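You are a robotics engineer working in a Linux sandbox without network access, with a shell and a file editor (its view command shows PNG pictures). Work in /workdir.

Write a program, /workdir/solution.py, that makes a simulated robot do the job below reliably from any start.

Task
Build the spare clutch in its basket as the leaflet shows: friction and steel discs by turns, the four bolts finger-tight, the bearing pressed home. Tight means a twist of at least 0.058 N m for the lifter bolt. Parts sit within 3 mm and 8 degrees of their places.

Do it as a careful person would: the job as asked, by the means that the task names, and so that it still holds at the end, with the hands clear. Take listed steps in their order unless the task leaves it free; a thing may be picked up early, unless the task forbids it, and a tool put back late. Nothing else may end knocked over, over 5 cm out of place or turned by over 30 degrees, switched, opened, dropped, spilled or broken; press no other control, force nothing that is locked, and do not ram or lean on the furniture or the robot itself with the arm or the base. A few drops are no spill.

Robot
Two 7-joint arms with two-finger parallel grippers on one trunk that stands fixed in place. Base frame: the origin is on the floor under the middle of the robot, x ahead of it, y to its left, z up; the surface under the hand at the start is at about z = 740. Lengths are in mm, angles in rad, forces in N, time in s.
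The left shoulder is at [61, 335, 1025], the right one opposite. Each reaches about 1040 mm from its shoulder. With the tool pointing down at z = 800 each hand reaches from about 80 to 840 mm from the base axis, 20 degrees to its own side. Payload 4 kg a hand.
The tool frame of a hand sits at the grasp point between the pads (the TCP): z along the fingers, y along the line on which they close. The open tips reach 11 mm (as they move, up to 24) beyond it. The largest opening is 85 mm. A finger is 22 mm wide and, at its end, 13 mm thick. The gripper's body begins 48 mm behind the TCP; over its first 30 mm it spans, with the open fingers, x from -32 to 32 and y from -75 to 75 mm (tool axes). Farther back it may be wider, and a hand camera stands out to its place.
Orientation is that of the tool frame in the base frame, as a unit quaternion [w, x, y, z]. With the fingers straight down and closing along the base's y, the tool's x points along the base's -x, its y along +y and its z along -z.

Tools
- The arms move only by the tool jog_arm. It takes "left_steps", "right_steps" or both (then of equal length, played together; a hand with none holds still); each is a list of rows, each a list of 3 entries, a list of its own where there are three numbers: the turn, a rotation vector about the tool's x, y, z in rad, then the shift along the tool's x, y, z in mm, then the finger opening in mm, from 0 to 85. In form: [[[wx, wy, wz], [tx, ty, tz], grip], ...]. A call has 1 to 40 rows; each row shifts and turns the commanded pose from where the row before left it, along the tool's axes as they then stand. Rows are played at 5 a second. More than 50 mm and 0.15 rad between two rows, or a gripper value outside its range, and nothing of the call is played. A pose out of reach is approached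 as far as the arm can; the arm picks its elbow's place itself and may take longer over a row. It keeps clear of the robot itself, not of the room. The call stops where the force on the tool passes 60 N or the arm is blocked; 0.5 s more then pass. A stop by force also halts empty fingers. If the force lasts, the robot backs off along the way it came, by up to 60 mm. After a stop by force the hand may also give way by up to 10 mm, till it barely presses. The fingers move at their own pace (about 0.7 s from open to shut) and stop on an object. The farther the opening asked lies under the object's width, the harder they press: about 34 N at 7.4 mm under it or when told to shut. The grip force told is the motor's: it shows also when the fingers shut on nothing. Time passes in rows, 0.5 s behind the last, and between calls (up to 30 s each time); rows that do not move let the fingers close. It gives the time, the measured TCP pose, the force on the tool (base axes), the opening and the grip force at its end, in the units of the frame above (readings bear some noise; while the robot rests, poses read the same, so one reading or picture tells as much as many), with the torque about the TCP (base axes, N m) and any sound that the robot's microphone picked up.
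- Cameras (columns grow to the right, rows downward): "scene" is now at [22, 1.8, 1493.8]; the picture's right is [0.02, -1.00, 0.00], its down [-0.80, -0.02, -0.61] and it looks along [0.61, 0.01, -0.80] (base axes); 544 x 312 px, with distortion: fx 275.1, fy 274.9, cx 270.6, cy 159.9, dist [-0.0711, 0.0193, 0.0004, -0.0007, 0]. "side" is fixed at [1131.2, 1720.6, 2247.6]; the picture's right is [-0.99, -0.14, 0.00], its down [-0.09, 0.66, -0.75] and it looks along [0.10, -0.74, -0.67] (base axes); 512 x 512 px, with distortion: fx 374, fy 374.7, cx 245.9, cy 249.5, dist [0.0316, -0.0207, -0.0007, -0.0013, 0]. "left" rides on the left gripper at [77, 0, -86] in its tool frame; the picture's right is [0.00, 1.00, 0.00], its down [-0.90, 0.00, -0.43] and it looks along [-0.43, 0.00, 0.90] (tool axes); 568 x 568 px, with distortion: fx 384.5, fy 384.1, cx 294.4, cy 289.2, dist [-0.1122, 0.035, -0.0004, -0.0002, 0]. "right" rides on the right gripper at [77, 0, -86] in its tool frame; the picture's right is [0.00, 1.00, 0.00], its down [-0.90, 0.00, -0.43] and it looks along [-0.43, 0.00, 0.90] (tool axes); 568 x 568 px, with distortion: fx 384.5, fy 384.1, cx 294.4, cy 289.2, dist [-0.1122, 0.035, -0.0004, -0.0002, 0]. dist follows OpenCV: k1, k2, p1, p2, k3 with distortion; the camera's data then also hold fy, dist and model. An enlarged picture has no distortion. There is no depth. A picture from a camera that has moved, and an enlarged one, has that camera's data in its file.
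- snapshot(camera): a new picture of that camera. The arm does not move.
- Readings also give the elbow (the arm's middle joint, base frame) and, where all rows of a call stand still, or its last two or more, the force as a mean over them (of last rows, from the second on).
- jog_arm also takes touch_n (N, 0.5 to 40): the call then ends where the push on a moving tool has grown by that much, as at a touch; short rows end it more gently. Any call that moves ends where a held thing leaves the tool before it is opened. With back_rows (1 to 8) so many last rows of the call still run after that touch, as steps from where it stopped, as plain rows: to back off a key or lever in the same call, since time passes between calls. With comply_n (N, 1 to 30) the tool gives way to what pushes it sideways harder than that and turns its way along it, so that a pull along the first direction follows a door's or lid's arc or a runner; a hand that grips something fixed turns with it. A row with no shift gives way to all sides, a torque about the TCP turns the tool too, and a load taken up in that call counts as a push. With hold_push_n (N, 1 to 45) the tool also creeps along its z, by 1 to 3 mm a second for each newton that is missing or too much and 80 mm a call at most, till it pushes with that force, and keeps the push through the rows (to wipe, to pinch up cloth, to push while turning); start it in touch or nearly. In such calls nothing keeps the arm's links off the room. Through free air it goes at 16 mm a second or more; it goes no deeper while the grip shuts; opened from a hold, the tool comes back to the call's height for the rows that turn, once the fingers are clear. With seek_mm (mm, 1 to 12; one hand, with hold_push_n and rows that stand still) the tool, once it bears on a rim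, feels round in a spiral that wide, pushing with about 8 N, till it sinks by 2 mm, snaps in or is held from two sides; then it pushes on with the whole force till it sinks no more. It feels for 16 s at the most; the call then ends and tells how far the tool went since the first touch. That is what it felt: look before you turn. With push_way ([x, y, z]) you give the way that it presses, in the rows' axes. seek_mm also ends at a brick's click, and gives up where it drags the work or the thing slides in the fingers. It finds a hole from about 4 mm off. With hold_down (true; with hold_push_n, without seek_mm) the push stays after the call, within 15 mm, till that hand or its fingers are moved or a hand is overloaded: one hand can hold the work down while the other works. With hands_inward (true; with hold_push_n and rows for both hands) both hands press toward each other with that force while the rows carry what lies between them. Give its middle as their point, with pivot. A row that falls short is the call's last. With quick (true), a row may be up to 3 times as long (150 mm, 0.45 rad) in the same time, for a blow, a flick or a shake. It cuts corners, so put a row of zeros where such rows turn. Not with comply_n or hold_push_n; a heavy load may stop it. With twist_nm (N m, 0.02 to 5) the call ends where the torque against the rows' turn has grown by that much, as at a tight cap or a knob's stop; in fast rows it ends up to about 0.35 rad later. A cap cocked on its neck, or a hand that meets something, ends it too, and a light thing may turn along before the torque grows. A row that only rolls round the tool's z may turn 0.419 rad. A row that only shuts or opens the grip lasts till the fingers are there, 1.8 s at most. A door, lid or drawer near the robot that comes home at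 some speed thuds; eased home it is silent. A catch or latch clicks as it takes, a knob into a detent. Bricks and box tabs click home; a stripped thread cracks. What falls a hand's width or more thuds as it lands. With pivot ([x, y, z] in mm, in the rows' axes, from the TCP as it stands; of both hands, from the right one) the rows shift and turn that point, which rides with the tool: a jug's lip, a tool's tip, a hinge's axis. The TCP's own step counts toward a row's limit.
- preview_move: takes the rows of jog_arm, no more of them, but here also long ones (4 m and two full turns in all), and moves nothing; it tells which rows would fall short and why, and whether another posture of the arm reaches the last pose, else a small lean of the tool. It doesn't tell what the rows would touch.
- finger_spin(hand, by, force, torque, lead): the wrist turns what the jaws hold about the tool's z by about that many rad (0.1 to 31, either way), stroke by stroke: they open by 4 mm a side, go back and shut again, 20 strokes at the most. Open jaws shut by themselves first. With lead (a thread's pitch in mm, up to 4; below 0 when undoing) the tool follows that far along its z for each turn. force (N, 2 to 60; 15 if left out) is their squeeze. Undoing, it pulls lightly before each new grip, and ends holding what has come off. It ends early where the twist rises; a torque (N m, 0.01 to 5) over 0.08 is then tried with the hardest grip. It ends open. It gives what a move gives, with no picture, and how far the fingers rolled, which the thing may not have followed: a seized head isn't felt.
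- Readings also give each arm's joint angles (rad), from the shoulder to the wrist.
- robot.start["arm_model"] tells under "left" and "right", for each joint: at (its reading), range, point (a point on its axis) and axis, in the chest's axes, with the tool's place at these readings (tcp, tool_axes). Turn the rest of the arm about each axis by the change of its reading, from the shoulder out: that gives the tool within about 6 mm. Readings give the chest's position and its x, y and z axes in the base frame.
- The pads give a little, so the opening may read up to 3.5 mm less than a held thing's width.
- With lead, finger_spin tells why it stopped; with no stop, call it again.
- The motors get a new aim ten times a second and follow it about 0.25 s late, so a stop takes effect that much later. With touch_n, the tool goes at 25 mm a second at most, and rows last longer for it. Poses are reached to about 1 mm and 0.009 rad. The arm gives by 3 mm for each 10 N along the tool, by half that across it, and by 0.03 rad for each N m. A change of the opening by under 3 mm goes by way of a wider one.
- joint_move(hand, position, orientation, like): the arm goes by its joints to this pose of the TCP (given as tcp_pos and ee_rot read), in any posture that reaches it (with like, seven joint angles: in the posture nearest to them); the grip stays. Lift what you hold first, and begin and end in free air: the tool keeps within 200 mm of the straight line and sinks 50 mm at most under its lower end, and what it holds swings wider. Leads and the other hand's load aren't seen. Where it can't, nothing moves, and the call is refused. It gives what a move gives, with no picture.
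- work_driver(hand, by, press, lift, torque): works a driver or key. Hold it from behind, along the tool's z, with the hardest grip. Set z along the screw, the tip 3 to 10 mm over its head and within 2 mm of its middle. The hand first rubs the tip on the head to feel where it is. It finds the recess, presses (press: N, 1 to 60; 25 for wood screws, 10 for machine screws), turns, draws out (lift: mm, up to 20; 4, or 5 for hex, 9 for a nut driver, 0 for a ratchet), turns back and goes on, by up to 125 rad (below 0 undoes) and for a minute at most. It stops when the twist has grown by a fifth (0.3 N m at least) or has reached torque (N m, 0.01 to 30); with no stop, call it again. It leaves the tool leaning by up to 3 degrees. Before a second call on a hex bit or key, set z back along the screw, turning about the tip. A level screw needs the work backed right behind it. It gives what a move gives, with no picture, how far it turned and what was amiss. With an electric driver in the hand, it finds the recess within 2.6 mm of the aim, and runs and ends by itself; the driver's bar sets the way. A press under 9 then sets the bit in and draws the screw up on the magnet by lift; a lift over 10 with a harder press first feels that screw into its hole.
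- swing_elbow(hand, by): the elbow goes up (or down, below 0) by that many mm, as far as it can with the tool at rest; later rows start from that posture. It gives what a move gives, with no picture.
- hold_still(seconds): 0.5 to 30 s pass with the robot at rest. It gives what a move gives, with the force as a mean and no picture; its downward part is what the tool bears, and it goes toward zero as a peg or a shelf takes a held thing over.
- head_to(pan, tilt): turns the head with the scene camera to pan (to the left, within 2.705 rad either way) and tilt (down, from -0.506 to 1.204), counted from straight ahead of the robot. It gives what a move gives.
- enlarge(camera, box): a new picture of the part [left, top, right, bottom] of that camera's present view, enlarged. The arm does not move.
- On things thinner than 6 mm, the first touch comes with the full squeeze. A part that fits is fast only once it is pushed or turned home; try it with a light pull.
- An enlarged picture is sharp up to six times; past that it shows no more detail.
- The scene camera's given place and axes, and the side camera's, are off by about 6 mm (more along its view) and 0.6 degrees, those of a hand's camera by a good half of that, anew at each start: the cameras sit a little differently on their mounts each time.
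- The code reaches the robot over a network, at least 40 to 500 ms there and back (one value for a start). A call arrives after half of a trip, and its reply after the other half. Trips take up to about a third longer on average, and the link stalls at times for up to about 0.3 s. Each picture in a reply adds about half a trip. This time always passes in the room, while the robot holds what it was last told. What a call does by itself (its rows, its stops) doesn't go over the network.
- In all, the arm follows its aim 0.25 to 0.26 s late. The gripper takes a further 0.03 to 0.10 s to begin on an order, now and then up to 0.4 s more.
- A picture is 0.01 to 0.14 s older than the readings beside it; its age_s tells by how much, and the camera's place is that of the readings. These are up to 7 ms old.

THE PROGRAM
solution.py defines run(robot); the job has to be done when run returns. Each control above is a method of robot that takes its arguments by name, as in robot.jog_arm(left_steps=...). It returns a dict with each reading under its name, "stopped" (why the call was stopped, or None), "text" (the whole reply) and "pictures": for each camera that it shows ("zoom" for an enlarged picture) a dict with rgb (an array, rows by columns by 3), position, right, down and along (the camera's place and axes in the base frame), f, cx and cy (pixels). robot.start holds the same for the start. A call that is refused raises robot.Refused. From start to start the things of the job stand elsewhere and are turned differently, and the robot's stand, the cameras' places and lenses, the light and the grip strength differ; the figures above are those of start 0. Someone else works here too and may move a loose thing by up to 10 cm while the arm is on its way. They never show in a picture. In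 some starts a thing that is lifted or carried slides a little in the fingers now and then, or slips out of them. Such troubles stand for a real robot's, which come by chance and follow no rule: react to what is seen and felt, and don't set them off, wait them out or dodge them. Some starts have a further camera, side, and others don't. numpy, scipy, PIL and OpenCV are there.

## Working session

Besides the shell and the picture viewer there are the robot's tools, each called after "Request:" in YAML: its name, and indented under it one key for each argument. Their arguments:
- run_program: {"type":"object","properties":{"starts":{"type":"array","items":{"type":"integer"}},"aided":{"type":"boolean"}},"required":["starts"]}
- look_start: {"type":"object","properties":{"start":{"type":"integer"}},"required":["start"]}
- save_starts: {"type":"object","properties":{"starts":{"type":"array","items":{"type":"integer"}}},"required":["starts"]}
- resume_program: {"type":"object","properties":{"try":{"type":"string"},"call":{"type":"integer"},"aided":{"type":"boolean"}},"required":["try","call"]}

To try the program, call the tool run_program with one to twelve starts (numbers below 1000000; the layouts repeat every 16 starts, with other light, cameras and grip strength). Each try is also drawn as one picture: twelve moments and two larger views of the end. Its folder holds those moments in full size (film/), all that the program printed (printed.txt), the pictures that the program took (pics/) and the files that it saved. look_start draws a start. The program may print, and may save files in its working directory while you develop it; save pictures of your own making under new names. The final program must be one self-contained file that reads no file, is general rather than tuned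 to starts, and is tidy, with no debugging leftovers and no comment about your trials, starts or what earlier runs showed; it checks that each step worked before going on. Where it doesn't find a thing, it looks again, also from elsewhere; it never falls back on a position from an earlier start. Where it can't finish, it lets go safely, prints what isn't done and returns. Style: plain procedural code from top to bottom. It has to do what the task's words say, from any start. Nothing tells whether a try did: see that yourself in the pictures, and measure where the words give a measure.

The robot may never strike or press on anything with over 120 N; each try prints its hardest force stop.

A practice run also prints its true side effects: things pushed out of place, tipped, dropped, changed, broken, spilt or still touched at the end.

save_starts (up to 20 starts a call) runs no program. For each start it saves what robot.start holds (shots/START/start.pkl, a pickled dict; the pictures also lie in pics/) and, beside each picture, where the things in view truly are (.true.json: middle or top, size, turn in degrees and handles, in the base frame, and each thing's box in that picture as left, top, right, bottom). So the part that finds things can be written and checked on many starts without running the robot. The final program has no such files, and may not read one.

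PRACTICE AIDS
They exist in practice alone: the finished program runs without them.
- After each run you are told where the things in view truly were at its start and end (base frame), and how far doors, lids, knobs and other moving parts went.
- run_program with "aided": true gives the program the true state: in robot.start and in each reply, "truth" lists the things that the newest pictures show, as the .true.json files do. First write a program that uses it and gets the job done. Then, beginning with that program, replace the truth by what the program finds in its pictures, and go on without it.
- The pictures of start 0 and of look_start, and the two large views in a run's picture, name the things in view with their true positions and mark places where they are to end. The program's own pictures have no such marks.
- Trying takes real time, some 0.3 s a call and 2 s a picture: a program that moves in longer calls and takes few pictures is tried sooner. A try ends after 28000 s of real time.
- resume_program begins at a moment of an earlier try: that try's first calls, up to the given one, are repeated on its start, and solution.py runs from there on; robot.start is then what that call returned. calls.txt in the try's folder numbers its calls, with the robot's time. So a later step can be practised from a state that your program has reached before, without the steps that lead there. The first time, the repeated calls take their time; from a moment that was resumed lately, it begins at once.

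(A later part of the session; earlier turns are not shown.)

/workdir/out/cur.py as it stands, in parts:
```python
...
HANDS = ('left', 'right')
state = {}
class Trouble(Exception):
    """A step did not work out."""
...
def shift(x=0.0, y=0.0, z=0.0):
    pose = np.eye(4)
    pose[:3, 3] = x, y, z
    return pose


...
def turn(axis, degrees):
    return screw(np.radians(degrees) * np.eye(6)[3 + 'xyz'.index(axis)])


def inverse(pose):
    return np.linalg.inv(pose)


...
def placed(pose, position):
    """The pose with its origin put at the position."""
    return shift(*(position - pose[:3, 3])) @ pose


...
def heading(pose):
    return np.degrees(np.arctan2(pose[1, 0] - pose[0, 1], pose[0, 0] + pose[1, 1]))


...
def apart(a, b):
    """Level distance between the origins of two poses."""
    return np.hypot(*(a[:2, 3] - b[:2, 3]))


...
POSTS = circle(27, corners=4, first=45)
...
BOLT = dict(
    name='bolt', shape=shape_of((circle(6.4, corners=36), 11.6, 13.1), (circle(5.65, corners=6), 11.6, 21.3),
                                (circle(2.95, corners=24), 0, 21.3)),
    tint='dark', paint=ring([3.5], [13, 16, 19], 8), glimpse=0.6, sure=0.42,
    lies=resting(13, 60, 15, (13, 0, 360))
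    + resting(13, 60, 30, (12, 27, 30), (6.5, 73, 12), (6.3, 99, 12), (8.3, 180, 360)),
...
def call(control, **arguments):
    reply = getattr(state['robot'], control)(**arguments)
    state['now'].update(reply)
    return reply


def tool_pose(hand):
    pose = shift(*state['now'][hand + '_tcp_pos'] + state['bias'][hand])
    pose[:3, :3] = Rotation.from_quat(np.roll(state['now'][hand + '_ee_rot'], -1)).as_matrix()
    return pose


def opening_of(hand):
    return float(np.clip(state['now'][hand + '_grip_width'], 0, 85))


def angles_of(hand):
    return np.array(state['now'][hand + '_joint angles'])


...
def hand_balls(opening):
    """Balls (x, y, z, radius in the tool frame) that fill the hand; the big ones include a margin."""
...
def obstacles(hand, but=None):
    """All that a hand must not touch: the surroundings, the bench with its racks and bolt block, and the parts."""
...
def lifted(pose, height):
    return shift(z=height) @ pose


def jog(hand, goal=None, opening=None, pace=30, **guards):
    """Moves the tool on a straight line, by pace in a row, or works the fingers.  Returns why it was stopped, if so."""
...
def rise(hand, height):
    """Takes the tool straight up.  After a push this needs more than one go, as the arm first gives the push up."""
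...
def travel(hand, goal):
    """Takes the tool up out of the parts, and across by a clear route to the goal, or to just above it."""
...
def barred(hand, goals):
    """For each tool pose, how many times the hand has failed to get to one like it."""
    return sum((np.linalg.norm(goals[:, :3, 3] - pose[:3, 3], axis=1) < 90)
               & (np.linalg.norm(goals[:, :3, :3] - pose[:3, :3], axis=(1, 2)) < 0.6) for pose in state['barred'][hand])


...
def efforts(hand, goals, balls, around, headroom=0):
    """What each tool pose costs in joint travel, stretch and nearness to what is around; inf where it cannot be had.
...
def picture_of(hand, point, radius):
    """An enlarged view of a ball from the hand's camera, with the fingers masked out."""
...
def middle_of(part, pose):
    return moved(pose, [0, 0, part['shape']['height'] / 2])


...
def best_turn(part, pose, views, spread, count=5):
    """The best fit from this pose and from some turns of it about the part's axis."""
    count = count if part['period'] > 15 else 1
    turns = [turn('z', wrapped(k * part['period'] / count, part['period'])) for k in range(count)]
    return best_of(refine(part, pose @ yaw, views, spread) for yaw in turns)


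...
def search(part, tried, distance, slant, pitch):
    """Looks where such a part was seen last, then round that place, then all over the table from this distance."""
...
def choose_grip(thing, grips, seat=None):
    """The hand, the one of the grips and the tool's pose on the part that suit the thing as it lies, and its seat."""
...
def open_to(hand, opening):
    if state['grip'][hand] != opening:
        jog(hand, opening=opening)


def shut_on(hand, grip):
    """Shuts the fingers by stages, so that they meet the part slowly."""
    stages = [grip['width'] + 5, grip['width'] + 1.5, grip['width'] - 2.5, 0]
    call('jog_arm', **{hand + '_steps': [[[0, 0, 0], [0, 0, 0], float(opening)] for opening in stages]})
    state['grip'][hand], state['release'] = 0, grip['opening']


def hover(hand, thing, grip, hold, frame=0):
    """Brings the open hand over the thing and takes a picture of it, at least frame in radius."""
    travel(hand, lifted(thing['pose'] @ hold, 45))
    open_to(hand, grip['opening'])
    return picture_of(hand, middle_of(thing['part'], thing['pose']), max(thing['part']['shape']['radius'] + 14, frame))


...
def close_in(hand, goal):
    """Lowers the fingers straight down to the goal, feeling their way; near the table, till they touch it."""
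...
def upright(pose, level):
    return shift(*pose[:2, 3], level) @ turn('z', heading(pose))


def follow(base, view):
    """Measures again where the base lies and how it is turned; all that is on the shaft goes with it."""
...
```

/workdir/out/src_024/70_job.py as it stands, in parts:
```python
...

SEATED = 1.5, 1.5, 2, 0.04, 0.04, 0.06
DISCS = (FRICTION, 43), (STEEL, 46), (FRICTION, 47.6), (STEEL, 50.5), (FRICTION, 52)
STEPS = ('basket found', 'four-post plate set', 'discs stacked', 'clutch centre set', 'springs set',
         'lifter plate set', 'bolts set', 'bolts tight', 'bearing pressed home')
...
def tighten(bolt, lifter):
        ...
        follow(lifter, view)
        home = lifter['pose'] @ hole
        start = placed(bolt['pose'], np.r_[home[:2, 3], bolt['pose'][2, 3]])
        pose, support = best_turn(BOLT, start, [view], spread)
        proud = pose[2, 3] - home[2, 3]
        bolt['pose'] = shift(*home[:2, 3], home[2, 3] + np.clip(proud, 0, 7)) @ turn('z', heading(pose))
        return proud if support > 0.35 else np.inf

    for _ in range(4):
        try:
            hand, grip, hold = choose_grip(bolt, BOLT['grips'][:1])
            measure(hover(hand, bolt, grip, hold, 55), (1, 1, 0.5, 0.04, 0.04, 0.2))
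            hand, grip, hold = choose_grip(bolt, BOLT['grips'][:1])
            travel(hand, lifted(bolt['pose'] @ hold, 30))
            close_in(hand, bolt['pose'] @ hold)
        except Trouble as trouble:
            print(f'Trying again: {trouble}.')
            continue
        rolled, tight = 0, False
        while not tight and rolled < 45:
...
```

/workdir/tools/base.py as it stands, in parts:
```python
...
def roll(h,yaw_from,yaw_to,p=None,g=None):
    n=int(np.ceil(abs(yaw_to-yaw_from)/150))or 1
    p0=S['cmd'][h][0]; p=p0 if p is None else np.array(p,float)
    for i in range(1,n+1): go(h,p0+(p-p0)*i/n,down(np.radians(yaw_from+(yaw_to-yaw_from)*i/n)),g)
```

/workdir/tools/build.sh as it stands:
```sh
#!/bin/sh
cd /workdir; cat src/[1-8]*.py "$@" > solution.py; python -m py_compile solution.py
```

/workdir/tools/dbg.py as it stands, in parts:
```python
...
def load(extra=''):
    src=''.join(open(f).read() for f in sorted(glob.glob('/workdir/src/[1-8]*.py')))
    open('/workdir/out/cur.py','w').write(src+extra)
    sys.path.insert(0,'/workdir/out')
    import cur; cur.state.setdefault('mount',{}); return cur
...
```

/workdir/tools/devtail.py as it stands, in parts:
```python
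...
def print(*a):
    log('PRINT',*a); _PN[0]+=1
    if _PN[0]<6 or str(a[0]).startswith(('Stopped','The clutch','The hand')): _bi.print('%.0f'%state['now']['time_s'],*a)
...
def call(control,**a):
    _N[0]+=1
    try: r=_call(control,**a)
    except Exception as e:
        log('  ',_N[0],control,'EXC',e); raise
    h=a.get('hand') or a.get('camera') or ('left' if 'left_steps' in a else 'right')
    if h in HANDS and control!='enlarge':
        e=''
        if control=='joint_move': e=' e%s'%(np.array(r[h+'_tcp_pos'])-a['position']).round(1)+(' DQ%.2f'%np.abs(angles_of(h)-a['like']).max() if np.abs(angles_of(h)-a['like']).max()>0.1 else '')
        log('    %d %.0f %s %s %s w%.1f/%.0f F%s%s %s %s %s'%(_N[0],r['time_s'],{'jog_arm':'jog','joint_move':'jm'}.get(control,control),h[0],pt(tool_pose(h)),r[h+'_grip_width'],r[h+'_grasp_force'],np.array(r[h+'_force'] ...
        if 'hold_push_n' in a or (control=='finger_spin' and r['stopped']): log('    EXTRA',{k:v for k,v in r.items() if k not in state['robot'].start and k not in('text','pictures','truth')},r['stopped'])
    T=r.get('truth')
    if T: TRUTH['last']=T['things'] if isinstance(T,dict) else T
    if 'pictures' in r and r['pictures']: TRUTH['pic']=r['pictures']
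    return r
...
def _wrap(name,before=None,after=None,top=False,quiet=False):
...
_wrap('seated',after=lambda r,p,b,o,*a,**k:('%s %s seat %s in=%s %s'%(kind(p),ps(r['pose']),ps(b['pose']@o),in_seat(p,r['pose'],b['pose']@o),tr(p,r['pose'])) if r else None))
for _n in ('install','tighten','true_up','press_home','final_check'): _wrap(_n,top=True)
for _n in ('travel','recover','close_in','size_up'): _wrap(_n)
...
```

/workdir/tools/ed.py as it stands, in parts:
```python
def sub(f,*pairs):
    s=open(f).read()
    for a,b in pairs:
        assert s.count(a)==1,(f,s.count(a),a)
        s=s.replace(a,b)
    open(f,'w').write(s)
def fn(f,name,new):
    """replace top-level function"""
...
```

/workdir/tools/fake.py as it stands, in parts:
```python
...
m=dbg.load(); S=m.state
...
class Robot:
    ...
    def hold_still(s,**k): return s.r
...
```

```bash
cd /workdir; ls runs | tail -30; for r in runs/025* runs/026* runs/027*; do echo "#### $r"; grep "TW" $r/log.txt | cut -c1-170 | head -90; done
```

```text
022_start61
022_start62
022_start63
023_start102
023_start64
023_start65
023_start66
023_start67
023_start70
023_start72
023_start74
023_start76
023_start78
023_start86
023_start88
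024_start112
024_start113
024_start114
024_start115
024_start116
024_start117
024_start118
024_start119
024_start120
024_start121
024_start122
024_start123
025_start112
026_start112
027_start112
#### runs/025_start112
TW BOLT 2
TW zero -0.004 T[[ -1.7 -39. ] z[812.0, 833.0] y-117.0 t0] b? L-91.0
TW shut 0.018 b? L-91.0 32.4
TW   h158.0 M-0.011 w0.0 F[-0. -0.  0.] 
TW   h153.0 M-0.004 w0.0 F[-0.  1. -0.] b? L-91.0
TW   h148.1 M0.005 w0.0 F[-0.  0.  0.] 
TW   h142.7 M0.008 w0.0 F[-0.  0.  1.] b? L-91.0
TW   h138.2 M0.002 w0.0 F[-0.  0.  0.] 
TW   h132.8 M-0.004 w0.0 F[-1.  0.  0.] b? L-91.0
TW   h128.0 M-0.009 w0.0 F[-0. -1. -0.] 
TW   h123.1 M-0.003 w0.0 F[ 0. -1. -1.] b? L-91.0
TW   h117.9 M-0.001 w0.0 F[-0.  1. -0.] 
TW   h113.0 M-0.007 w0.0 F[-0.  0.  0.] b? L-91.0
TW   h108.0 M-0.011 w0.0 F[ 0.  0. -0.] 
TW   h103.1 M0.000 w0.0 F[-0.  0. -0.] b? L-91.0
TW   h98.0 M0.000 w0.0 F[-1.  0.  0.] 
TW   h93.0 M0.004 w0.0 F[-0.  0.  0.] b? L-91.0
TW   h88.1 M0.000 w0.0 F[-1.  0. -0.] 
TW   h83.1 M-0.006 w0.0 F[-0.  0. -0.] b? L-91.0
TW   h77.8 M-0.013 w0.0 F[-0. -0.  1.] 
TW   h72.9 M0.007 w0.0 F[-1. -0. -1.] b? L-91.0
TW   h68.2 M-0.015 w0.0 F[ 1. -0. -0.] 
TW   h63.1 M0.001 w0.0 F[-0.  0.  0.] b? L-91.0
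TW   h57.8 M0.003 w0.0 F[-0. -0. -0.] 
TW   h52.9 M0.003 w0.0 F[-0.  0. -1.] b? L-91.0
TW   h57.9 M0.014 w0.0 F[-0.  0. -0.] 
TW   h62.8 M-0.004 w0.0 F[ 1. -0. -0.] b? L-91.0
TW   h68.0 M0.006 w0.0 F[0. 0. 2.] 
TW   h72.8 M0.004 w0.0 F[ 0.  1. -0.] b? L-91.0
TW   h77.9 M-0.016 w0.0 F[-1. -0.  0.] 
TW   h82.8 M0.009 w0.0 F[-0.  0. -0.] b? L-91.0
TW   h77.9 M-0.001 w0.0 F[ 0.  0. -0.] 
TW   h73.0 M0.010 w0.0 F[-0.  0.  0.] b? L-91.0
TW   h68.1 M-0.004 w0.0 F[ 0. -1.  0.] 
TW   h63.1 M0.006 w0.0 F[-0.  0.  0.] b? L-91.0
TW   h57.8 M-0.001 w0.0 F[ 0.  0. -0.] 
TW   h52.9 M0.001 w0.0 F[-0. -0.  0.] b? L-91.0
TW   h47.8 M0.006 w0.0 F[-0. -1. -0.] 
TW   h43.1 M-0.015 w0.0 F[-1.  0. -0.] b? L-91.0
TW end T[[ -1.7 -39. ] z[812.0, 833.0] y-117.0 t0]
TW BOLT 1
TW zero -0.011 T[[-0.7 -0.7] z[812.0, 833.0] y-117.0 t0] b-117.0 L-91.0
TW shut 0.018 b-117.0 L-91.0 39.5
TW   h117.2 M0.050 w9.9 F[0. 2. 0.] 
TW   h112.2 M0.050 w9.9 F[1. 0. 0.] b-127.0 L-91.0
TW   h107.0 M0.048 w9.9 F[ 2.  0. -0.] 
TW   h102.1 M0.057 w9.9 F[ 3.  2. -0.] b-137.0 L-91.0
TW   h97.2 M0.068 w9.9 F[ 1.  2. -0.] 
TW   h91.9 M0.061 w9.9 F[0. 1. 1.] b-146.0 L-91.0
TW   h87.2 M0.056 w9.9 F[1. 0. 1.] 
TW   h82.1 M0.064 w9.9 F[ 0.  0. -0.] b-156.0 L-91.0
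TW   h77.2 M0.061 w9.9 F[ 0. -0.  1.] 
TW   h72.5 M0.061 w9.9 F[-0.  3. -0.] b-165.0 L-91.0
TW   h67.3 M0.071 w9.9 F[ 1.  1. -0.] 
TW   h62.4 M0.081 w10.4 F[4. 1. 1.] b-175.0 L-91.0
TW   h57.4 M0.068 w10.4 F[-1.  0.  0.] 
TW   h52.3 M0.074 w10.4 F[2. 1. 0.] b176.0 L-92.0
TW   h47.3 M0.070 w10.4 F[ 0.  1. -1.] 
TW   h42.3 M0.092 w10.4 F[-0.  2. -0.] b166.0 L-92.0
TW   h47.0 M-0.019 w9.9 F[-1. -1.  0.] 
TW   h52.0 M-0.020 w9.9 F[ 0.  3. -0.] b170.0 L-91.0
TW   h57.1 M-0.020 w9.9 F[-1.  0.  3.] 
TW   h61.8 M-0.023 w9.9 F[ 0. -3.  1.] b-180.0 L-91.0
TW   h66.9 M-0.011 w9.9 F[-1. -2.  0.] b-175.0 L-91.0
TW   h62.3 M0.071 w9.9 F[ 2. -1. -0.] 
TW   h57.2 M0.075 w10.6 F[ 2. -1.  0.] b-180.0 L-92.0
TW   h52.2 M0.071 w10.6 F[ 2.  0. -0.] 
TW   h47.3 M0.069 w10.6 F[ 3. -1. -0.] b171.0 L-92.0
TW   h42.5 M0.069 w10.6 F[ 3. -1. -0.] 
TW   h37.2 M0.086 w10.6 F[ 3. -0.  0.] b161.0 L-92.0
TW   h32.3 M0.107 w10.6 F[ 4. -0.  1.] 
TW   h27.1 M0.094 w10.6 F[-0.  0.  0.] b152.0 L-92.0
TW end T[[-0.7 -0.7] z[811.0, 833.0] y152.0 t0]
TW BOLT 3
TW zero -0.005 T[[-0.9 -0.5] z[812.0, 833.0] y-119.0 t0] b-119.0 L-92.0
TW shut 0.024 b-119.0 L-92.0 39.6
TW   h54.4 M0.038 w10.1 F[ 0. -0.  1.] 
TW   h49.5 M0.036 w10.1 F[2. 0. 0.] b-129.0 L-92.0
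TW   h44.5 M0.041 w10.1 F[ 2.  0. -0.] 
TW   h39.7 M0.039 w10.1 F[4. 0. 0.] b-139.0 L-93.0
TW   h34.7 M0.038 w10.1 F[ 3. -0.  0.] 
TW   h29.7 M0.051 w10.1 F[-0.  1. -2.] b-149.0 L-93.0
TW   h24.5 M0.040 w10.1 F[ 3.  0. -0.] 
TW   h19.5 M0.051 w10.1 F[-0.  0. -1.] b-159.0 L-93.0
TW   h14.6 M0.035 w10.1 F[ 1.  2. -2.] 
TW   h9.4 M0.050 w10.1 F[ 1.  3. -0.] b-169.0 L-93.0
TW   h4.7 M0.049 w10.1 F[ 1.  1. -1.] 
TW   h-0.3 M0.054 w10.1 F[0. 1. 0.] b-178.0 L-93.0
TW   h-3.4 M0.046 w10.1 F[3. 2. 0.] 
TW   h-3.4 M0.048 w10.1 F[ 6.  1. -1.] b179.0 L-94.0
#### runs/026_start112
TW BOLT 3
TW at T[[-0.8 -0.6] z[812.0, 833.0] y-118.0 t0] q7 -0.5
TW   h-177.9 M0.015 w10.0 F[ 1. -0.  1.] 
TW   h179.0 M0.025 w10.0 F[ 0. -1.  3.] 
TW   h175.9 M0.028 w10.0 F[-1. -1.  4.] 
TW   h172.8 M0.027 w10.0 F[-1. -0.  2.] b-127.0 L-91.0
TW BOLT 1
TW at T[[-0.3 -0.8] z[812.0, 833.0] y-117.0 t0] q7 0.4
TW spin 0.12 the twist at the wrist rose to the torque asked for 0.017 2 b-125.0 L-91.0
TW at T[[-0.5 -0.8] z[812.0, 833.0] y-125.0 t0] q7 0.2
TW   h-130.2 M0.043 w9.8 F[ 0. -1.  4.] 
TW   h-133.3 M0.058 w9.8 F[ 3. -0. -0.] 
TW   h-136.2 M0.043 w9.8 F[ 1.  0. -1.] 
TW   h-139.1 M0.043 w9.8 F[ 3. -1.  2.] b-137.0 L-91.0
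TW BOLT 1
TW at T[[-0.5 -0.5] z[812.0, 833.0] y-137.0 t0] q7 -0.0
TW spin 0.3 the twist at the wrist rose to the torque asked for 3.316 6 b139.0 L-92.0
TW at T[[-0.8 -0.8] z[811.0, 833.0] y139.0 t0] q7 -0.4
TW   h-163.9 M0.098 w10.6 F[-0. -0.  0.] 
TW   h-166.9 M0.093 w10.6 F[1. 2. 0.] 
TW   h-169.8 M0.110 w10.6 F[-0. -0. -0.] 
TW   h-172.9 M0.105 w10.9 F[1. 0. 0.] b136.0 L-92.0
TW BOLT 3
TW at T[[-0.  -0.6] z[812.0, 833.0] y-128.0 t0] q7 0.3
TW guarded 0.04 40 0.1 stopped in row 5 (right hand): the torque grew by the amount asked; the commanded pose is now the measured one turned 8.4 M-0.017 b-135.0 L-92.0
TW   h-138.2 M0.025 w9.8 F[0. 1. 0.] 
TW   h-141.0 M0.043 w9.8 F[-0. -0. -0.] b-141.0 L-92.0
TW BOLT 0
TW at T[[-0.7 -0.5] z[812.0, 833.0] y-66.0 t0] q7 0.2
TW   h-132.1 M0.210 w10.2 F[-0. -0.  0.] 
TW   h-135.0 M0.225 w10.8 F[ 0. -3.  0.] 
TW   h-138.3 M0.190 w10.8 F[-0. -1.  0.] 
TW   h-141.5 M0.183 w11.3 F[ 2.  1. -0.] b-68.0 L-92.0
TW BOLT 1
TW at T[[ 0.1 -0.1] z[811.0, 833.0] y136.0 t0] q7 -0.5
TW   h-172.1 M0.115 w10.5 F[0. 1. 0.] 
TW   h-175.1 M0.110 w10.7 F[-1. -0.  0.] 
TW   h-177.9 M0.202 w10.7 F[ 0. -1.  0.] 
TW   h178.9 M0.167 w11.1 F[ 1. -2.  1.] b132.0 L-93.0
#### runs/027_start112
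TW at T[[-0.6 -1.1] z[812.0, 833.0] y-117.0 t0] q7 0.4
TW step [0.09 0.08 0.06 0.05 0.04 0.06 0.02]
TW step [0.07 0.03 0.06 0.06 0.04 0.05 0.04]
TW step [0.1  0.05 0.03 0.04 0.03 0.06 0.05]
TW step [0.18 0.04 0.06 0.04 0.02 0.03 0.06]
TW step [0.14 0.02 0.06 0.01 0.04 0.06 0.06]
TW step [0.1  0.08 0.08 0.05 0.09 0.05 0.05]
TW times [0.   1.12 2.25 3.38 4.48 7.08 9.68] mean [113.  50.  58.  42.  43.  52.  47.] b-156.0 L-91.0
TW guarded 0.01 25 0.11 stopped in row 3 (right hand): the torque grew by the amount asked; the commanded pose is now the measured one turned 0.8 M0.025 b-157.0 L-91.0
TW guarded 0.01 25 0.11 stopped in row 3 (right hand): the torque grew by the amount asked; the commanded pose is now the measured one turned 0.4 M0.025 b-158.0 L-91.0
TW guarded 0.01 25 0.11 stopped in row 3 (right hand): the torque grew by the amount asked; the commanded pose is now the measured one turned 0.6 M0.008 b-158.0 L-91.0
TW BOLT 3
TW at T[[-1.2 -0.6] z[812.0, 833.0] y-118.0 t0] q7 -0.5
TW spin 0.3 None 6.004 6 b129.0 L-91.0
TW BOLT 1
TW at T[[ 0.1 -0.8] z[811.0, 833.0] y-158.0 t0] q7 -0.3
TW spin 0.3 the twist at the wrist rose to the torque asked for 2.007 4 b137.0 L-93.0
TW BOLT 3
TW at T[[ 0.7 -0.6] z[811.0, 833.0] y129.0 t0] q7 -0.4
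TW spin 0.3 the twist at the wrist rose to the torque asked for 3.019 7 b128.0 L-93.0
TW BOLT 0
TW at T[[-0.3 -0.9] z[812.0, 833.0] y-66.0 t0] q7 0.2
TW spin 0.3 None 6.004 3 b-60.0 L-93.0
TW BOLT 3
TW at T[[-0.3 -1.2] z[811.0, 833.0] y128.0 t0] q7 -0.5
TW   h-174.8 M0.160 w10.4 F[-1.  1. -3.] 
TW   h-177.5 M0.228 w10.4 F[-3. -1. -1.] 
TW   h179.2 M0.207 w11.1 F[-1.  2. -0.] 
TW   h176.1 M0.157 w11.1 F[-1.  0. -2.] b128.0 L-93.0
```

```bash
cd /workdir; for r in runs/024_*; do if grep -q TWIST $r/log.txt; then echo "### $r"; n=$(grep -n "TWIST tighter" $r/log.txt | head -1 | cut -d: -f1); sed -n "$((n-62)),${n}p" $r/log.txt | grep -v hold_still | grep "jog\|TWIST" | cut -c1-200; fi; done; cat tools/fake.py | head -80
```

```text
### runs/024_start112
    587 1829 jog r (552.0 38.0 853.8 h59 l0.3) w23.5/0 F[0 0 0]   
    588 1830 jog r (553.0 38.8 850.0 h59 l0.2) w23.5/0 F[0 1 0]   
    596 1840 jog r (553.4 38.5 849.8 h59 l0.2) w9.9/40 F[0 0 0]   
    604 1848 jog r (553.3 38.0 849.7 h57 l0.3) w9.9/40 F[ 2 -2  0]   
    612 1857 jog r (553.4 38.1 849.7 h54 l0.3) w10.6/40 F[ 3 -3  1]   
    620 1866 jog r (553.6 38.2 849.7 h52 l0.3) w10.6/40 F[ 2 -1  1]   
    628 1874 jog r (553.8 38.3 849.7 h49 l0.3) w10.7/40 F[ 3 -1  0]   
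    636 1883 jog r (554.0 38.3 849.8 h47 l0.4) w10.7/40 F[ 3 -2 -1]   
    644 1891 jog r (553.9 38.1 849.8 h45 l0.4) w10.7/40 F[4 0 0]   
    645 1893 jog r (553.8 38.1 849.8 h45 l0.3) w20.4/0 F[1 0 2]   
    646 1894 jog r (553.8 37.3 899.8 h44 l0.1) w20.4/0 F[0 0 0]   
TWIST tighter zero 0.016 T[[-0.6 -0.7] z[812.0, 833.0] y-60.0 t0] 59.1:0.000 57.0:0.104 54.3:0.196 52.0:0.234 49.3:0.200 47.0:0.217 T[[-0.6 -0.7] z[812.0, 833.0] y-63.0 t0]
### runs/024_start113
    549 1871 jog r (603.7 90.5 854.9 h-145 l0.1) w23.9/0 F[0 0 0]   
    550 1873 jog r (604.0 90.6 849.7 h-145 l0.1) w23.9/0 F[1 1 0]   
    559 1886 jog r (604.7 89.8 850.3 h-145 l0.1) w10.0/35 F[2 2 0]   
    567 1896 jog r (604.5 89.6 850.3 h-148 l0.3) w10.0/34 F[ 3  0 -1]   
    575 1907 jog r (604.6 89.5 850.3 h-150 l0.2) w10.0/35 F[4 0 0]   
    583 1917 jog r (604.6 89.5 850.3 h-153 l0.2) w10.0/35 F[0 0 0]   
    591 1928 jog r (604.8 89.3 850.3 h-155 l0.2) w10.0/34 F[3 1 0]   
    599 1938 jog r (604.7 89.3 850.3 h-158 l0.1) w10.0/35 F[ 2 -1  0]   
    607 1949 jog r (604.9 89.3 850.3 h-160 l0.3) w10.4/35 F[ 0 -2  1]   
    608 1950 jog r (603.6 90.6 850.3 h-160 l0.3) w20.1/0 F[0 0 0]   
    609 1952 jog r (603.9 90.3 900.2 h-160 l0.3) w20.1/0 F[-1  0 -1]   
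TWIST tighter zero 0.004 T[[0.3 1. ] z[812.0, 833.0] y-27.0 t0] -145.4:-0.013 -147.7:0.027 -150.2:0.031 -152.8:0.039 -155.3:0.037 -157.6:0.127 T[[0.3 2. ] z[812.0, 833.0] y-35.0 t0]
### runs/024_start116
    601 1854 jog r (554.6 39.2 853.3 h-147 l0.1) w24.1/0 F[0 0 1]   
    602 1856 jog r (554.6 38.9 850.1 h-147 l0.1) w24.1/0 F[0 0 0]   
    610 1866 jog r (554.2 38.9 850.2 h-147 l0.2) w10.6/23 F[0 0 0]   
    618 1875 jog r (554.2 38.8 850.2 h-149 l0.2) w11.0/22 F[-1  0  1]   
    626 1884 jog r (554.2 38.8 850.2 h-151 l0.2) w11.0/23 F[0 0 0]   
    634 1892 jog r (554.3 38.9 850.2 h-154 l0.2) w11.0/23 F[ 0 -3  0]   
    642 1902 jog r (554.6 39.1 850.2 h-156 l0.3) w11.0/24 F[ 1 -3  0]   
    650 1910 jog r (554.6 39.0 850.2 h-159 l0.1) w11.0/22 F[ 0 -3  1]   
    658 1920 jog r (554.7 39.1 850.2 h-161 l0.4) w11.0/23 F[ 1 -1  0]   
    659 1921 jog r (553.7 40.6 850.2 h-162 l0.3) w20.0/0 F[-1  0  0]   
    660 1922 jog r (555.0 38.6 899.1 h-162 l0.2) w20.0/0 F[ 0  0 -1]   
TWIST tighter zero 0.000 T[[-0.7  0.2] z[812.0, 833.0] y-81.0 t0] -146.6:0.077 -149.0:0.103 -151.4:0.100 -153.8:0.084 -156.3:0.093 -159.2:0.070 T[[-0.7  0.2] z[812.0, 833.0] y-81.0 t0]
### runs/024_start117
    580 1946 jog r (553.3 89.1 854.7 h-130 l0.3) w23.5/0 F[ 0  0 -1]   
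    581 1947 jog r (553.2 88.4 849.9 h-130 l0.1) w23.5/0 F[1 0 0]   
    589 1958 jog r (553.1 88.4 850.1 h-130 l0.1) w9.9/33 F[0 1 0]   
    597 1969 jog r (553.1 88.4 850.1 h-132 l0.1) w9.9/34 F[ 0 -1  0]   
    605 1979 jog r (553.2 88.3 850.1 h-135 l0.1) w9.9/33 F[0 0 0]   
    613 1989 jog r (553.2 88.3 850.1 h-137 l0.2) w10.2/33 F[-1 -2  2]   
    621 2000 jog r (553.4 88.6 850.1 h-140 l0.3) w10.2/32 F[ 0 -3  0]   
    629 2010 jog r (553.5 88.6 850.1 h-142 l0.2) w10.7/33 F[ 0 -2  0]   
    637 2021 jog r (553.7 88.7 850.1 h-144 l0.3) w10.7/33 F[ 0 -2  0]   
    638 2022 jog r (553.6 89.1 850.0 h-145 l0.2) w20.4/0 F[ 0  0 -1]   
    639 2024 jog r (553.7 89.4 902.3 h-145 l0.2) w20.4/0 F[1 0 1]   
TWIST tighter zero -0.001 T[[-0.5 -1. ] z[812.0, 833.0] y106.0 t0] -130.1:-0.004 -132.5:-0.016 -135.0:0.053 -137.3:0.117 -139.8:0.167 -142.3:0.151 T[[-0.5 -0. ] z[812.0, 833.0] y105.0 t0]
### runs/024_start118
    717 2005 jog r (605.7 -10.2 854.9 h66 l0.2) w24.2/0 F[0 0 0]   
    718 2006 jog r (605.5 -10.5 850.1 h66 l0.3) w24.2/0 F[0 1 1]   
    726 2016 jog r (605.2 -10.4 850.2 h67 l0.2) w10.3/20 F[-1  1  1]   
    734 2024 jog r (605.2 -10.4 850.2 h64 l0.1) w10.3/20 F[0 0 0]   
    742 2032 jog r (605.3 -10.3 850.2 h62 l0.2) w10.9/21 F[0 1 0]   
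    750 2040 jog r (605.2 -10.5 850.2 h59 l0.1) w10.9/21 F[-1 -1 -1]   
    758 2048 jog r (605.3 -10.3 850.2 h57 l0.1) w10.9/21 F[0 0 0]   
    766 2057 jog r (605.4 -10.2 850.2 h54 l0.1) w11.6/21 F[ 0 -1  0]   
    774 2065 jog r (605.3 -10.4 850.2 h52 l0.1) w11.6/21 F[ 0  0 -1]   
    775 2066 jog r (605.4 -10.4 850.2 h52 l0.1) w20.2/0 F[0 0 1]   
    776 2068 jog r (604.9 -10.5 900.9 h52 l0.1) w20.2/0 F[0 0 0]   
TWIST tighter zero 0.004 T[[0.5 0.7] z[812.0, 833.0] y10.0 t0] 66.6:0.051 64.2:0.104 61.8:0.107 59.3:0.091 57.0:0.091 54.1:0.066 T[[0.5 0.7] z[812.0, 833.0] y10.0 t0]
### runs/024_start120
    607 1971 jog l (654.1 89.9 856.0 h-133 l0.0) w23.5/0 F[0 0 1]   
    608 1972 jog l (654.1 88.9 851.3 h-133 l0.1) w23.5/0 F[0 0 0]   
    617 1983 jog l (653.3 88.7 850.8 h-133 l0.1) w10.1/39 F[ 2 -3  0]   
    625 1992 jog l (653.3 88.8 850.7 h-135 l0.2) w10.1/38 F[ 0 -2  0]   
    633 2001 jog l (653.4 88.8 850.7 h-138 l0.2) w10.1/39 F[ 0 -2  0]   
    641 2010 jog l (653.6 88.5 850.7 h-140 l0.3) w10.1/39 F[ 0 -2 -1]   
    649 2019 jog l (653.9 88.6 850.8 h-143 l0.2) w10.2/39 F[ 1 -4  0]   
    657 2028 jog l (654.1 88.7 850.8 h-145 l0.4) w10.2/39 F[ 1 -3  0]   
    665 2037 jog l (654.2 88.7 850.9 h-148 l0.2) w11.0/38 F[2 0 0]   
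    666 2038 jog l (653.3 89.0 850.0 h-148 l0.2) w20.2/0 F[ 0 -1  0]   
    667 2040 jog l (653.7 89.5 899.9 h-148 l0.2) w20.2/0 F[ 0 -1  0]   
TWIST tighter zero -0.006 T[[-0.8  0.4] z[812.0, 833.0] y163.0 t0] -133.0:0.016 -135.3:0.020 -137.5:0.054 -139.9:0.111 -142.6:0.184 -144.7:0.200 T[[-0.8  0.4] z[812.0, 833.0] y162.0 t0]
"""kinematic dry run with truth for vision: python tools/fake.py STARTS"""
import sys,os,glob,json,pickle,time,traceback,numpy as np
sys.path.insert(0,'/workdir/tools'); import dbg
m=dbg.load(); S=m.state
BASK={0:(535,20),1:(585,70),2:(435,70),3:(485,20),4:(535,20),5:(535,70),6:(585,-30),7:(535,20),8:(635,70),9:(435,70),10:(335,70),11:(485,70),12:(535,-30),13:(535,70),14:(535,20),15:(485,70)}
NM={'four-post plate':m.PLATE,'friction disc':m.FRICTION,'plain steel disc':m.STEEL,'clutch centre':m.CENTRE,'lifter plate':m.LIFTER,'clutch spring':m.SPRING,'lifter bolt':m.BOLT}
def truth(n):
    al={}
    for f in glob.glob('/workdir/shots/%d/pics/*.true.json'%n):
        for t in json.load(open(f))['things']: al[t['name'],tuple(t['centre'])]=t
    for f in glob.glob('/workdir/runs/014_start%d/v0*.pkl'%n):
        for t in pickle.load(open(f,'rb'))['truth'] or []:
            if not any(k[0]==t['name'] and np.linalg.norm(np.subtract(k[1],t['centre']))<5 for k in al): al[t['name'],tuple(t['centre'])]=t
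    out=[]
    for t in al.values():
        p=m.BEARING if 'bearing' in t['name'] else NM.get(t['name'])
        if p is None: continue
        sl=np.eye(4)
        if t['tilt']>3 and p in (m.FRICTION,m.STEEL): sl=m.turn('y',t['tilt']*(1 if t['centre'][0]>BASK[n][0]+(150 if p is m.FRICTION else -20) else -1))
        out.append(dict(part=p,pose=m.shift(*t['centre'])@sl@m.turn('z',t['yaw'])@m.shift(z=-p['shape']['height']/2),merit=1,level=740))
    if not any(t['part'] is m.BEARING for t in out): out.append(dict(part=m.BEARING,pose=m.shift(*json.load(open('/workdir/out/bear.json')).get(str(n),[[BASK[n][0]+330,BASK[n][1]-330]])[0],740),merit=1,level=740))
    return out
class Robot:
    class Refused(Exception): pass
    def __init__(s,n):
        s.start=pickle.load(open('/workdir/shots/%d/start.pkl'%n,'rb')); s.r={k:v for k,v in s.start.items()}; s.r['stopped']=None; s.n=0; s.big=0
    def put(s,h,P,q): s.r[h+'_tcp_pos']=P[:3,3].copy(); s.r[h+'_ee_rot']=np.roll(m.Rotation.from_matrix(P[:3,:3]).as_quat(),1); s.r[h+'_joint angles']=q; s.n+=1; return s.r
    def joint_move(s,hand,position,orientation,like):
        P=m.shift(*position); P[:3,:3]=m.Rotation.from_quat(np.roll(orientation,-1)).as_matrix(); s.r['stopped']=None
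        return s.put(hand,P,like)
    def jog_arm(s,left_steps=None,right_steps=None,**k):
        h='left' if left_steps else 'right'; P=m.tool_pose(h); s.r['stopped']=None
        if k.get('hold_push_n',0)>20: P=m.lifted(P,-3)
        for w,t,g in left_steps or right_steps:
            assert np.linalg.norm(t)<=50 and np.linalg.norm(w)<=0.15
            P=P@m.screw([*t,*w])
        s.r[h+'_grip_width']=g if g>0 else s.w if S['grip'][h] or h in S['held'] else 0
        q,ok=m.postures(h,P)
        if ok[0]<0: print('   JOG out of reach',h,P[:3,3])
        return s.put(h,P,q[0])
    def hold_still(s,**k): return s.r
    def finger_spin(s,hand,**k): s.r.update({'fingers rolled':30,'stopped':'the twist',hand+'_grip_width':16}); return s.r
def main(n):
    r=Robot(n); T=truth(n); bench=m.shift(*BASK[n],740)
    print('=====',n,len(T),'things')
    m.best_matches=lambda *a,**k:[(2,bench)]; m.solve_mount=lambda *a:(np.eye(4),bench,1)
    m.picture_of=lambda h,p,rad:dict(hand=h,tool=m.tool_pose(h),told=m.tool_pose(h)@m.EYE,point=p)
    def notice(view,point,reach):
        for t in T:
            if np.abs(t['pose'][:2,3]-point[:2]).max()<reach:
                t['views']=[view]
                if not any(t is o for o in S['things']): S['things'].append(t)
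    m.notice=notice
    m.closer=lambda part,views,poses,*a:(min((t for t in T if t['part'] is part),key=lambda t:m.apart(t['pose'],poses[0]))['pose'],1)
    m.astray_on_clutch=m.bolt_against=lambda *a:None; m.shows=lambda *a:True
    m.check_hold=m.follow=m.hide=lambda *a,**k:None; m.best_turn=m.refine=lambda part,pose,*a,**k:(pose,1); m.likeness=lambda p,*a:0 if p is m.FRICTION and S.get('cur') is m.STEEL else 1
    def size_up(*a,**k):
        c=O['size_up'](*a,**k); r.w=c[1]['width']; return c
    def put_aside(h):
        H=S['held'][h]; O['put_aside'](h); P=r.down@H['in hand']; P=m.lifted(P,740-m.moved(P,m.hull_of(H['part']))[:,2].min())
        T.append(dict(part=H['part'],pose=P,merit=1)); print('   put aside',H['part']['name'],P[:2,3].round(),'lean %.0f'%m.lean(P))
    m.put_aside=put_aside
    def lay_down(h): r.down=m.tool_pose(h); m.let_go(h,S['release'])
    m.lay_down=lay_down
    F=os.environ.get('F')
    if F:
        rng=np.random.default_rng(n)
        for t in T:
            if t['part'] is m.BOLT or t['part'] is m.SPRING:
                L=[l for l in t['part']['lies'] if m.lean(l)>20]; ks=sorted({round(m.lean(l)) for l in L}); k=rng.choice(ks); L=[l for l in L if round(m.lean(l))==k]
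                p=t['pose'][:2,3]
                if abs(p[1]-BASK[n][1]+385)<35: p=p+[0,60]
                t['pose']=m.shift(*p,740)@m.turn('z',rng.uniform(0,360))@L[rng.integers(len(L))]
    def pick(t,*a,**k):
        S['cur']=t['part']; h=O['pick'](t,*a,**k); T.remove(min((o for o in T if o['part'] is t['part']),key=lambda o:m.apart(o['pose'],t['pose']))) if 0 else T.pop(int(np.argmin([m.apart(o['pose'],t['pose'])+999*(o['part'] is not t['part']) for o in T])))
        g=S['held'][h]['grip']
        if g['cost']>4 or V: print('  ',t['part']['name'],t['pose'][:2,3].round(),h,'w%.0f cost %.1f'%(g['width'],g['cost']),'part lean %.0f tilt %.0f tau %.0f'%(m.lean(t['pose']),180-m.lean(m.tool_pose(h)),180-m.lean(g['tool'])))
        return h
    m.size_up,m.pick=size_up,pick
    def set_down(h,*a):
```

```bash
cd /workdir; for r in runs/02[34]_*; do echo -n "$r  "; grep -o "w[0-9.]*/[0-9]*" $r/log.txt | awk -F/ '{print $2}' | sort -n | tail -1; done; cat tools/ed.py; cat out/ty2.py
```

```text
runs/023_start102  36
runs/023_start64  40
runs/023_start65  29
runs/023_start66  42
runs/023_start67  39
runs/023_start70  23
runs/023_start72  40
runs/023_start74  30
runs/023_start76  44
runs/023_start78  31
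runs/023_start86  36
runs/023_start88  40
runs/024_start112  40
runs/024_start113  35
runs/024_start114  25
runs/024_start115  38
runs/024_start116  24
runs/024_start117  34
runs/024_start118  22
runs/024_start119  23
runs/024_start120  40
runs/024_start121  40
runs/024_start122  44
runs/024_start123  26
def sub(f,*pairs):
    s=open(f).read()
    for a,b in pairs:
        assert s.count(a)==1,(f,s.count(a),a)
        s=s.replace(a,b)
    open(f,'w').write(s)
def fn(f,name,new):
    """replace top-level function"""
    import re
    s=open(f).read()
    m=re.search(r'^def %s\(.*?(?=^\S|\Z)'%name,s,re.S|re.M); assert m,name
    body=m.group(0); tail=body[len(body.rstrip('\n')):]
    s=s[:m.start()]+(new.strip('\n')+tail if new.strip() else '')+s[m.end():]
    open(f,'w').write(s)
import sys,glob,re; sys.path.insert(0,'/workdir/tools'); import dbg, numpy as np
m=dbg.load()
for run in sys.argv[1:]:
    L=open(run+'/log.txt').read().split('\n'); k=''; seq=[]
    for l in L:
        if l.startswith('== call'): k=l.split()[5]
        if k in('tighten',) and ' pic v' in l: seq.append(l.split()[-1])
    H={}
    for v in seq:
        T=dbg.loads(m,run+'/'+v+'.pkl')['truth']; lif=[t for t in T if 'lifter plate' in t['name']]
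        if not lif: continue
        lif=lif[0]
        for t in T:
            if 'bolt' in t['name'] and t['centre'][2]>815:
                H.setdefault((int(t['centre'][0]>lif['centre'][0]),int(t['centre'][1]>lif['centre'][1])),[]).append((t['centre'][2],t['yaw']-lif['yaw']))
    print(run[-8:],end=' ')
    for q in ((1,1),(0,0),(0,1),(1,0)):
        h=H.get(q)
        if not h: continue
        y0=[y for z,y in h if z>825]
        if not y0: continue
        out=[]
        for z,y in h:
            d=(y0[-1]-y)%360
            if z<825 and (not out or abs(d-out[-1])>2): out.append(int(d))
        print('| %d%d'%q,'%-22s'%' '.join(map(str,out)),end='')
    print()
```

```bash
cd /workdir/src && python - <<'EOF'
import sys; sys.path.insert(0,'/workdir/tools')
from ed import sub, fn
fn('70_job.py','tighten','''
def spin_down(hand):
    """Spins the bolt between the open fingers down until the twist rises.  Returns the turn and whether it rose."""
    rolled, risen = 0, False
    while not risen and rolled < 45:
        reply = call('finger_spin', hand=hand, by=min(31, 46 - rolled), lead=1.0, torque=2 * TIGHT)
        slipping = re.search(r'slip, at about ([0-9.]+)', reply['stopped'] or '')
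        risen = float(slipping[1]) > TIGHT if slipping else 'twist' in (reply['stopped'] or '')
        rolled += max(float(reply['fingers rolled']), 3 * (not risen))
    state['aim'][hand], state['grip'][hand] = tool_pose(hand), opening_of(hand)
    return np.degrees(rolled), risen


def resting_twist(hand, readings):
    return np.mean([call('hold_still', seconds=0.6)[hand + '_moment'][2] for _ in range(readings)])


def snug(hand):
    """Turns the bolt on in small steps, until it holds against the resting fingers or begins to pry them apart.

    A bolt resists more while it turns than at rest.  Returns the turn and whether the twist at rest shows it tight.
    """
    shut_on(hand, BOLT['grips'][0])
    enough, twist = min(0.13, 0.0042 * state['now'][hand + '_grasp_force']), 0
    for turned in range(5, STROKE + 1, 5):
        jog(hand, state['aim'][hand] @ turn('z', 5))
        pried = opening_of(hand) > 10.85
        if resting_twist(hand, 2) > enough - 0.025 or pried:
            twist = max(twist, resting_twist(hand, 6))
        if twist > enough or pried:
            return turned, twist > TIGHT
    return STROKE, False


def stroke_start(hand, bolt, hold):
    """Of the tool's poses on the flats of the bolt's head, the one that leaves the wrist most room to turn on."""
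    tools = np.array([bolt['pose'] @ hold @ turn('z', yaw) for yaw in range(0, 360, 15)])
    costs = efforts(hand, tools, hand_balls(BOLT['grips'][0]['opening']), obstacles(hand, but=bolt), 55)
    return tools[min(range(0, 24, 4), key=lambda first: np.roll(costs, -first)[:STROKE // 15 + 1].max())]


def tighten(bolt, lifter, work):
    """Sets the fingers round the bolt's head and works it until it is down and tight.  Returns the degrees turned."""
    hole = min((shift(x, y, -2.7) for x, y in POSTS), key=lambda hole: apart(bolt['pose'], lifter['pose'] @ hole))

    def measure(view, spread):
        follow(lifter, view)
        home = lifter['pose'] @ hole
        start = placed(bolt['pose'], np.r_[home[:2, 3], bolt['pose'][2, 3]])
        pose, support = best_turn(BOLT, start, [view], spread)
        proud = pose[2, 3] - home[2, 3]
        bolt['pose'] = shift(*home[:2, 3], home[2, 3] + np.clip(proud, 0, 7)) @ turn('z', heading(pose))
        return proud if support > 0.35 else np.inf

    total = 0
    for _ in range(5):
        try:
            hand, grip, hold = choose_grip(bolt, BOLT['grips'][:1])
            hold = inverse(bolt['pose']) @ stroke_start(hand, bolt, hold)
            measure(hover(hand, bolt, grip, hold, 55), (1, 1, 0.5, 0.04, 0.04, 0.2))
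            tool = stroke_start(hand, bolt, hold)
            travel(hand, lifted(tool, 30))
            close_in(hand, tool)
        except Trouble as trouble:
            print(f'Trying again: {trouble}.')
            continue
        turned, tight = work(hand)
        total += turned
        bolt['pose'] = upright(bolt['pose'], max(bolt['pose'][2, 3] - turned / 360, (lifter['pose'] @ hole)[2, 3]))
        open_to(hand, 20)
        rise(hand, 50)
        proud = measure(picture_of(hand, middle_of(BOLT, bolt['pose']), 55), (0.4, 0.4, 2, 0.01, 0.01, 0.2))
        if tight and proud < 1.8:
            return total
    raise Trouble('a bolt does not come tight')
''')
sub('70_job.py',('''    for _ in range(4):
        if max(tighten(bolts[number], lifter) for number in (0, 2, 1, 3)) < 0.6:
            break
''','''    for work in (spin_down, snug, snug, snug):
        if max(tighten(bolts[number], lifter, work) for number in (0, 2, 1, 3)) <= 20:
            break
'''),
('''SEATED = 1.5, 1.5, 2, 0.04, 0.04, 0.06
''','''SEATED = 1.5, 1.5, 2, 0.04, 0.04, 0.06
TIGHT, STROKE = 0.058, 120
'''))
EOF
cd /workdir; grep -n "def best_turn" -A22 src/*.py; sed -n 80,120p tools/fake.py; python - <<'EOF'
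import pickle,numpy as np
s=pickle.load(open('/workdir/shots/0/start.pkl','rb')); print(s['arm_model']['right']['range'],s['arm_model']['left']['range'])
EOF
```

```text
src/55_find.py:52:def best_turn(part, pose, views, spread, count=5):
src/55_find.py-53-    """The best fit from this pose and from some turns of it about the part's axis."""
src/55_find.py-54-    count = count if part['period'] > 15 else 1
src/55_find.py-55-    turns = [turn('z', wrapped(k * part['period'] / count, part['period'])) for k in range(count)]
src/55_find.py-56-    return best_of(refine(part, pose @ yaw, views, spread) for yaw in turns)
src/55_find.py-57-
src/55_find.py-58-
src/55_find.py-59-def best_of(fits):
src/55_find.py-60-    return max(fits, key=lambda fit: fit[1], default=(None, 0))
src/55_find.py-61-
src/55_find.py-62-
src/55_find.py-63-def closer(part, views, poses, reach, tries, flat=UPRIGHT):
src/55_find.py-64-    """The part's pose, from one of these within reach, and how well the views bear it out.
src/55_find.py-65-
src/55_find.py-66-    Of each way to lie, so many matches are tried; flat is the spread for those that do not lean.
src/55_find.py-67-    """
src/55_find.py-68-    def fitted(pose, count=1):
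src/55_find.py-69-        pose, support = best_turn(part, pose, views, flat if lean(pose) < 1 else FREE, count)
src/55_find.py-70-        return pose, support - 0.05 * (lean(pose) > 1)
src/55_find.py-71-
src/55_find.py-72-    pitch, ways = np.clip(part['shape']['radius'] / 30, 0.6, 1.5), {}
src/55_find.py-73-    for _, pose in best_matches(part, views, poses, reach, pitch, 0.2 if part is BOLT else 1):
src/55_find.py-74-        ways.setdefault((round(lean(pose)), round(pose[2, 3]) * (lean(pose) < 1)), []).append(pose)
    def set_down(h,*a):
        O['set_down'](h,*a)
        if 180-m.lean(m.tool_pose(h))>30: print('      set with',dbg.ps(m,m.tool_pose(h)),'z',m.tool_pose(h)[:3,2].round(1),'q',m.angles_of(h).round(1),'cpu %.0f'%(time.time()-t))
    m.set_down=set_down
    t=time.time()
    try: m.run(r)
    except Exception: print(traceback.format_exc()[-900:])
    print('calls',r.n,'cpu %.0f'%(time.time()-t))
O=dict(size_up=m.size_up,pick=m.pick,put_aside=m.put_aside,set_down=m.set_down); V=os.environ.get('V')
if __name__=='__main__':
    for n in sys.argv[1:]: main(int(n))
[[-3.05433, 3.05433], [-2.19911, 2.19911], [-3.05433, 3.05433], [0.03491, 2.53073], [-3.05433, 3.05433], [-2.04204, 2.04204], [-3.05433, 3.05433]] [[-3.05433, 3.05433], [-2.19911, 2.19911], [-3.05433, 3.05433], [0.03491, 2.53073], [-3.05433, 3.05433], [-2.04204, 2.04204], [-3.05433, 3.05433]]
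```

```bash
cd /workdir/src && python - <<'EOF'
import sys; sys.path.insert(0,'/workdir/tools')
from ed import sub, fn
sub('70_job.py',('''obstacles(hand, but=bolt), 55)
    return tools[min(''','''obstacles(hand, but=bolt), 55)
    costs += 100 * barred(hand, tools)
    return tools[min('''))
sub('../tools/fake.py',("    def hold_still(s,**k): return s.r\n","""    def hold_still(s,**k):
        s.t=getattr(s,'t',0)+1
        for h in m.HANDS: s.r[h+'_moment']=[0,0,0.2*(s.t%60>44)]; s.r[h+'_grasp_force']=34
        return s.r
"""),("s.r[h+'_grip_width']=g if g>0","s.r[h+'_grasp_force']=34; s.r[h+'_grip_width']=g if g>0"))
sub('../tools/devtail.py',("for _n in ('install','tighten'","_wrap('snug',after=lambda r,h:'SNUG %s F%.0f w%.1f q7 %.2f'%(r,state['now'][h+'_grasp_force'],opening_of(h),angles_of(h)[6])); _wrap('spin_down',after=lambda r,h:'SPIN %.0f %s'%r); _wrap('resting_twist',after=lambda r,h,n:'%d %.3f'%(n,r))\nfor _n in ('install','tighten'"),
("    if h in HANDS and control!='enlarge':","    if h in HANDS and control not in('enlarge','hold_still') or r.get('heard'):"))
EOF
cd /workdir; tools/build.sh; export OMP_NUM_THREADS=1; (python tools/fake.py 0 8 10 > out/f1.txt 2>&1 &  python tools/fake.py 6 2 12 > out/f2.txt 2>&1; wait); cat out/f1.txt out/f2.txt | cut -c1-200
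```

```text
===== 0 17 things
   friction disc [685.  50.] right w15 cost 5.2 part lean 0 tilt 16 tau 16
   friction disc [685. 340.] left w15 cost 5.6 part lean 0 tilt 8 tau 8
The clutch is built.
calls 581 cpu 63
===== 8 17 things
   clutch centre [720. -85.] right w26 cost 5.8 part lean 0 tilt 12 tau 12
   lifter plate [ 922. -230.] right w71 cost 17.0 part lean 0 tilt 36 tau 36
   put aside lifter plate [ 715. -140.] lean 0
   bearing [ 767. -265.] right w27 cost 14.6 part lean 0 tilt 36 tau 36
      set with (626.8 70.0 848.8 h0.0 l36.0) z [ 0.6  0.  -0.8] q [0.8 0.8 0.  1.4 0.9 0.6 1.7] cpu 92
The clutch is built.
calls 596 cpu 92
===== 10 17 things
   spring [ 250. -227.] right w18 cost 6.0 part lean 0 tilt 24 tau 24
   spring [ 287. -370.] right w18 cost 6.0 part lean 0 tilt 24 tau 24
   bolt [ 351. -292.] right w10 cost 13.5 part lean 0 tilt 36 tau 36
      set with (344.1 60.9 849.7 h-45.0 l36.0) z [ 0.4 -0.4 -0.8] q [1.3 0.8 0.  1.5 0.6 1.2 0.8] cpu 53
The clutch is built.
calls 585 cpu 62
===== 6 17 things
   friction disc [735.   0.] right w15 cost 6.0 part lean 0 tilt 24 tau 24
   bearing [ 936. -365.] right w27 cost 14.6 part lean 0 tilt 36 tau 36
      set with (576.8 -30.0 848.8 h0.0 l36.0) z [ 0.6  0.  -0.8] q [0.7 0.7 0.  1.8 1.3 0.4 1.3] cpu 66
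The clutch is built.
calls 584 cpu 67
===== 2 17 things
   friction disc [585. 390.] left w15 cost 5.6 part lean 0 tilt 8 tau 8
   bolt [ 376. -291.] right w10 cost 13.5 part lean 0 tilt 36 tau 36
      set with (441.9 58.0 849.7 h-30.0 l36.0) z [ 0.5 -0.3 -0.8] q [1.1 0.8 0.  1.5 0.8 1.  1. ] cpu 57
The clutch is built.
calls 583 cpu 67
===== 12 17 things
The clutch is built.
calls 585 cpu 58
```

```bash
cd /workdir; cp -r src out/src_028; tools/build.sh tools/devtail.py; awk 'length>120' src/*.py | head
```

```text
(no output)
```

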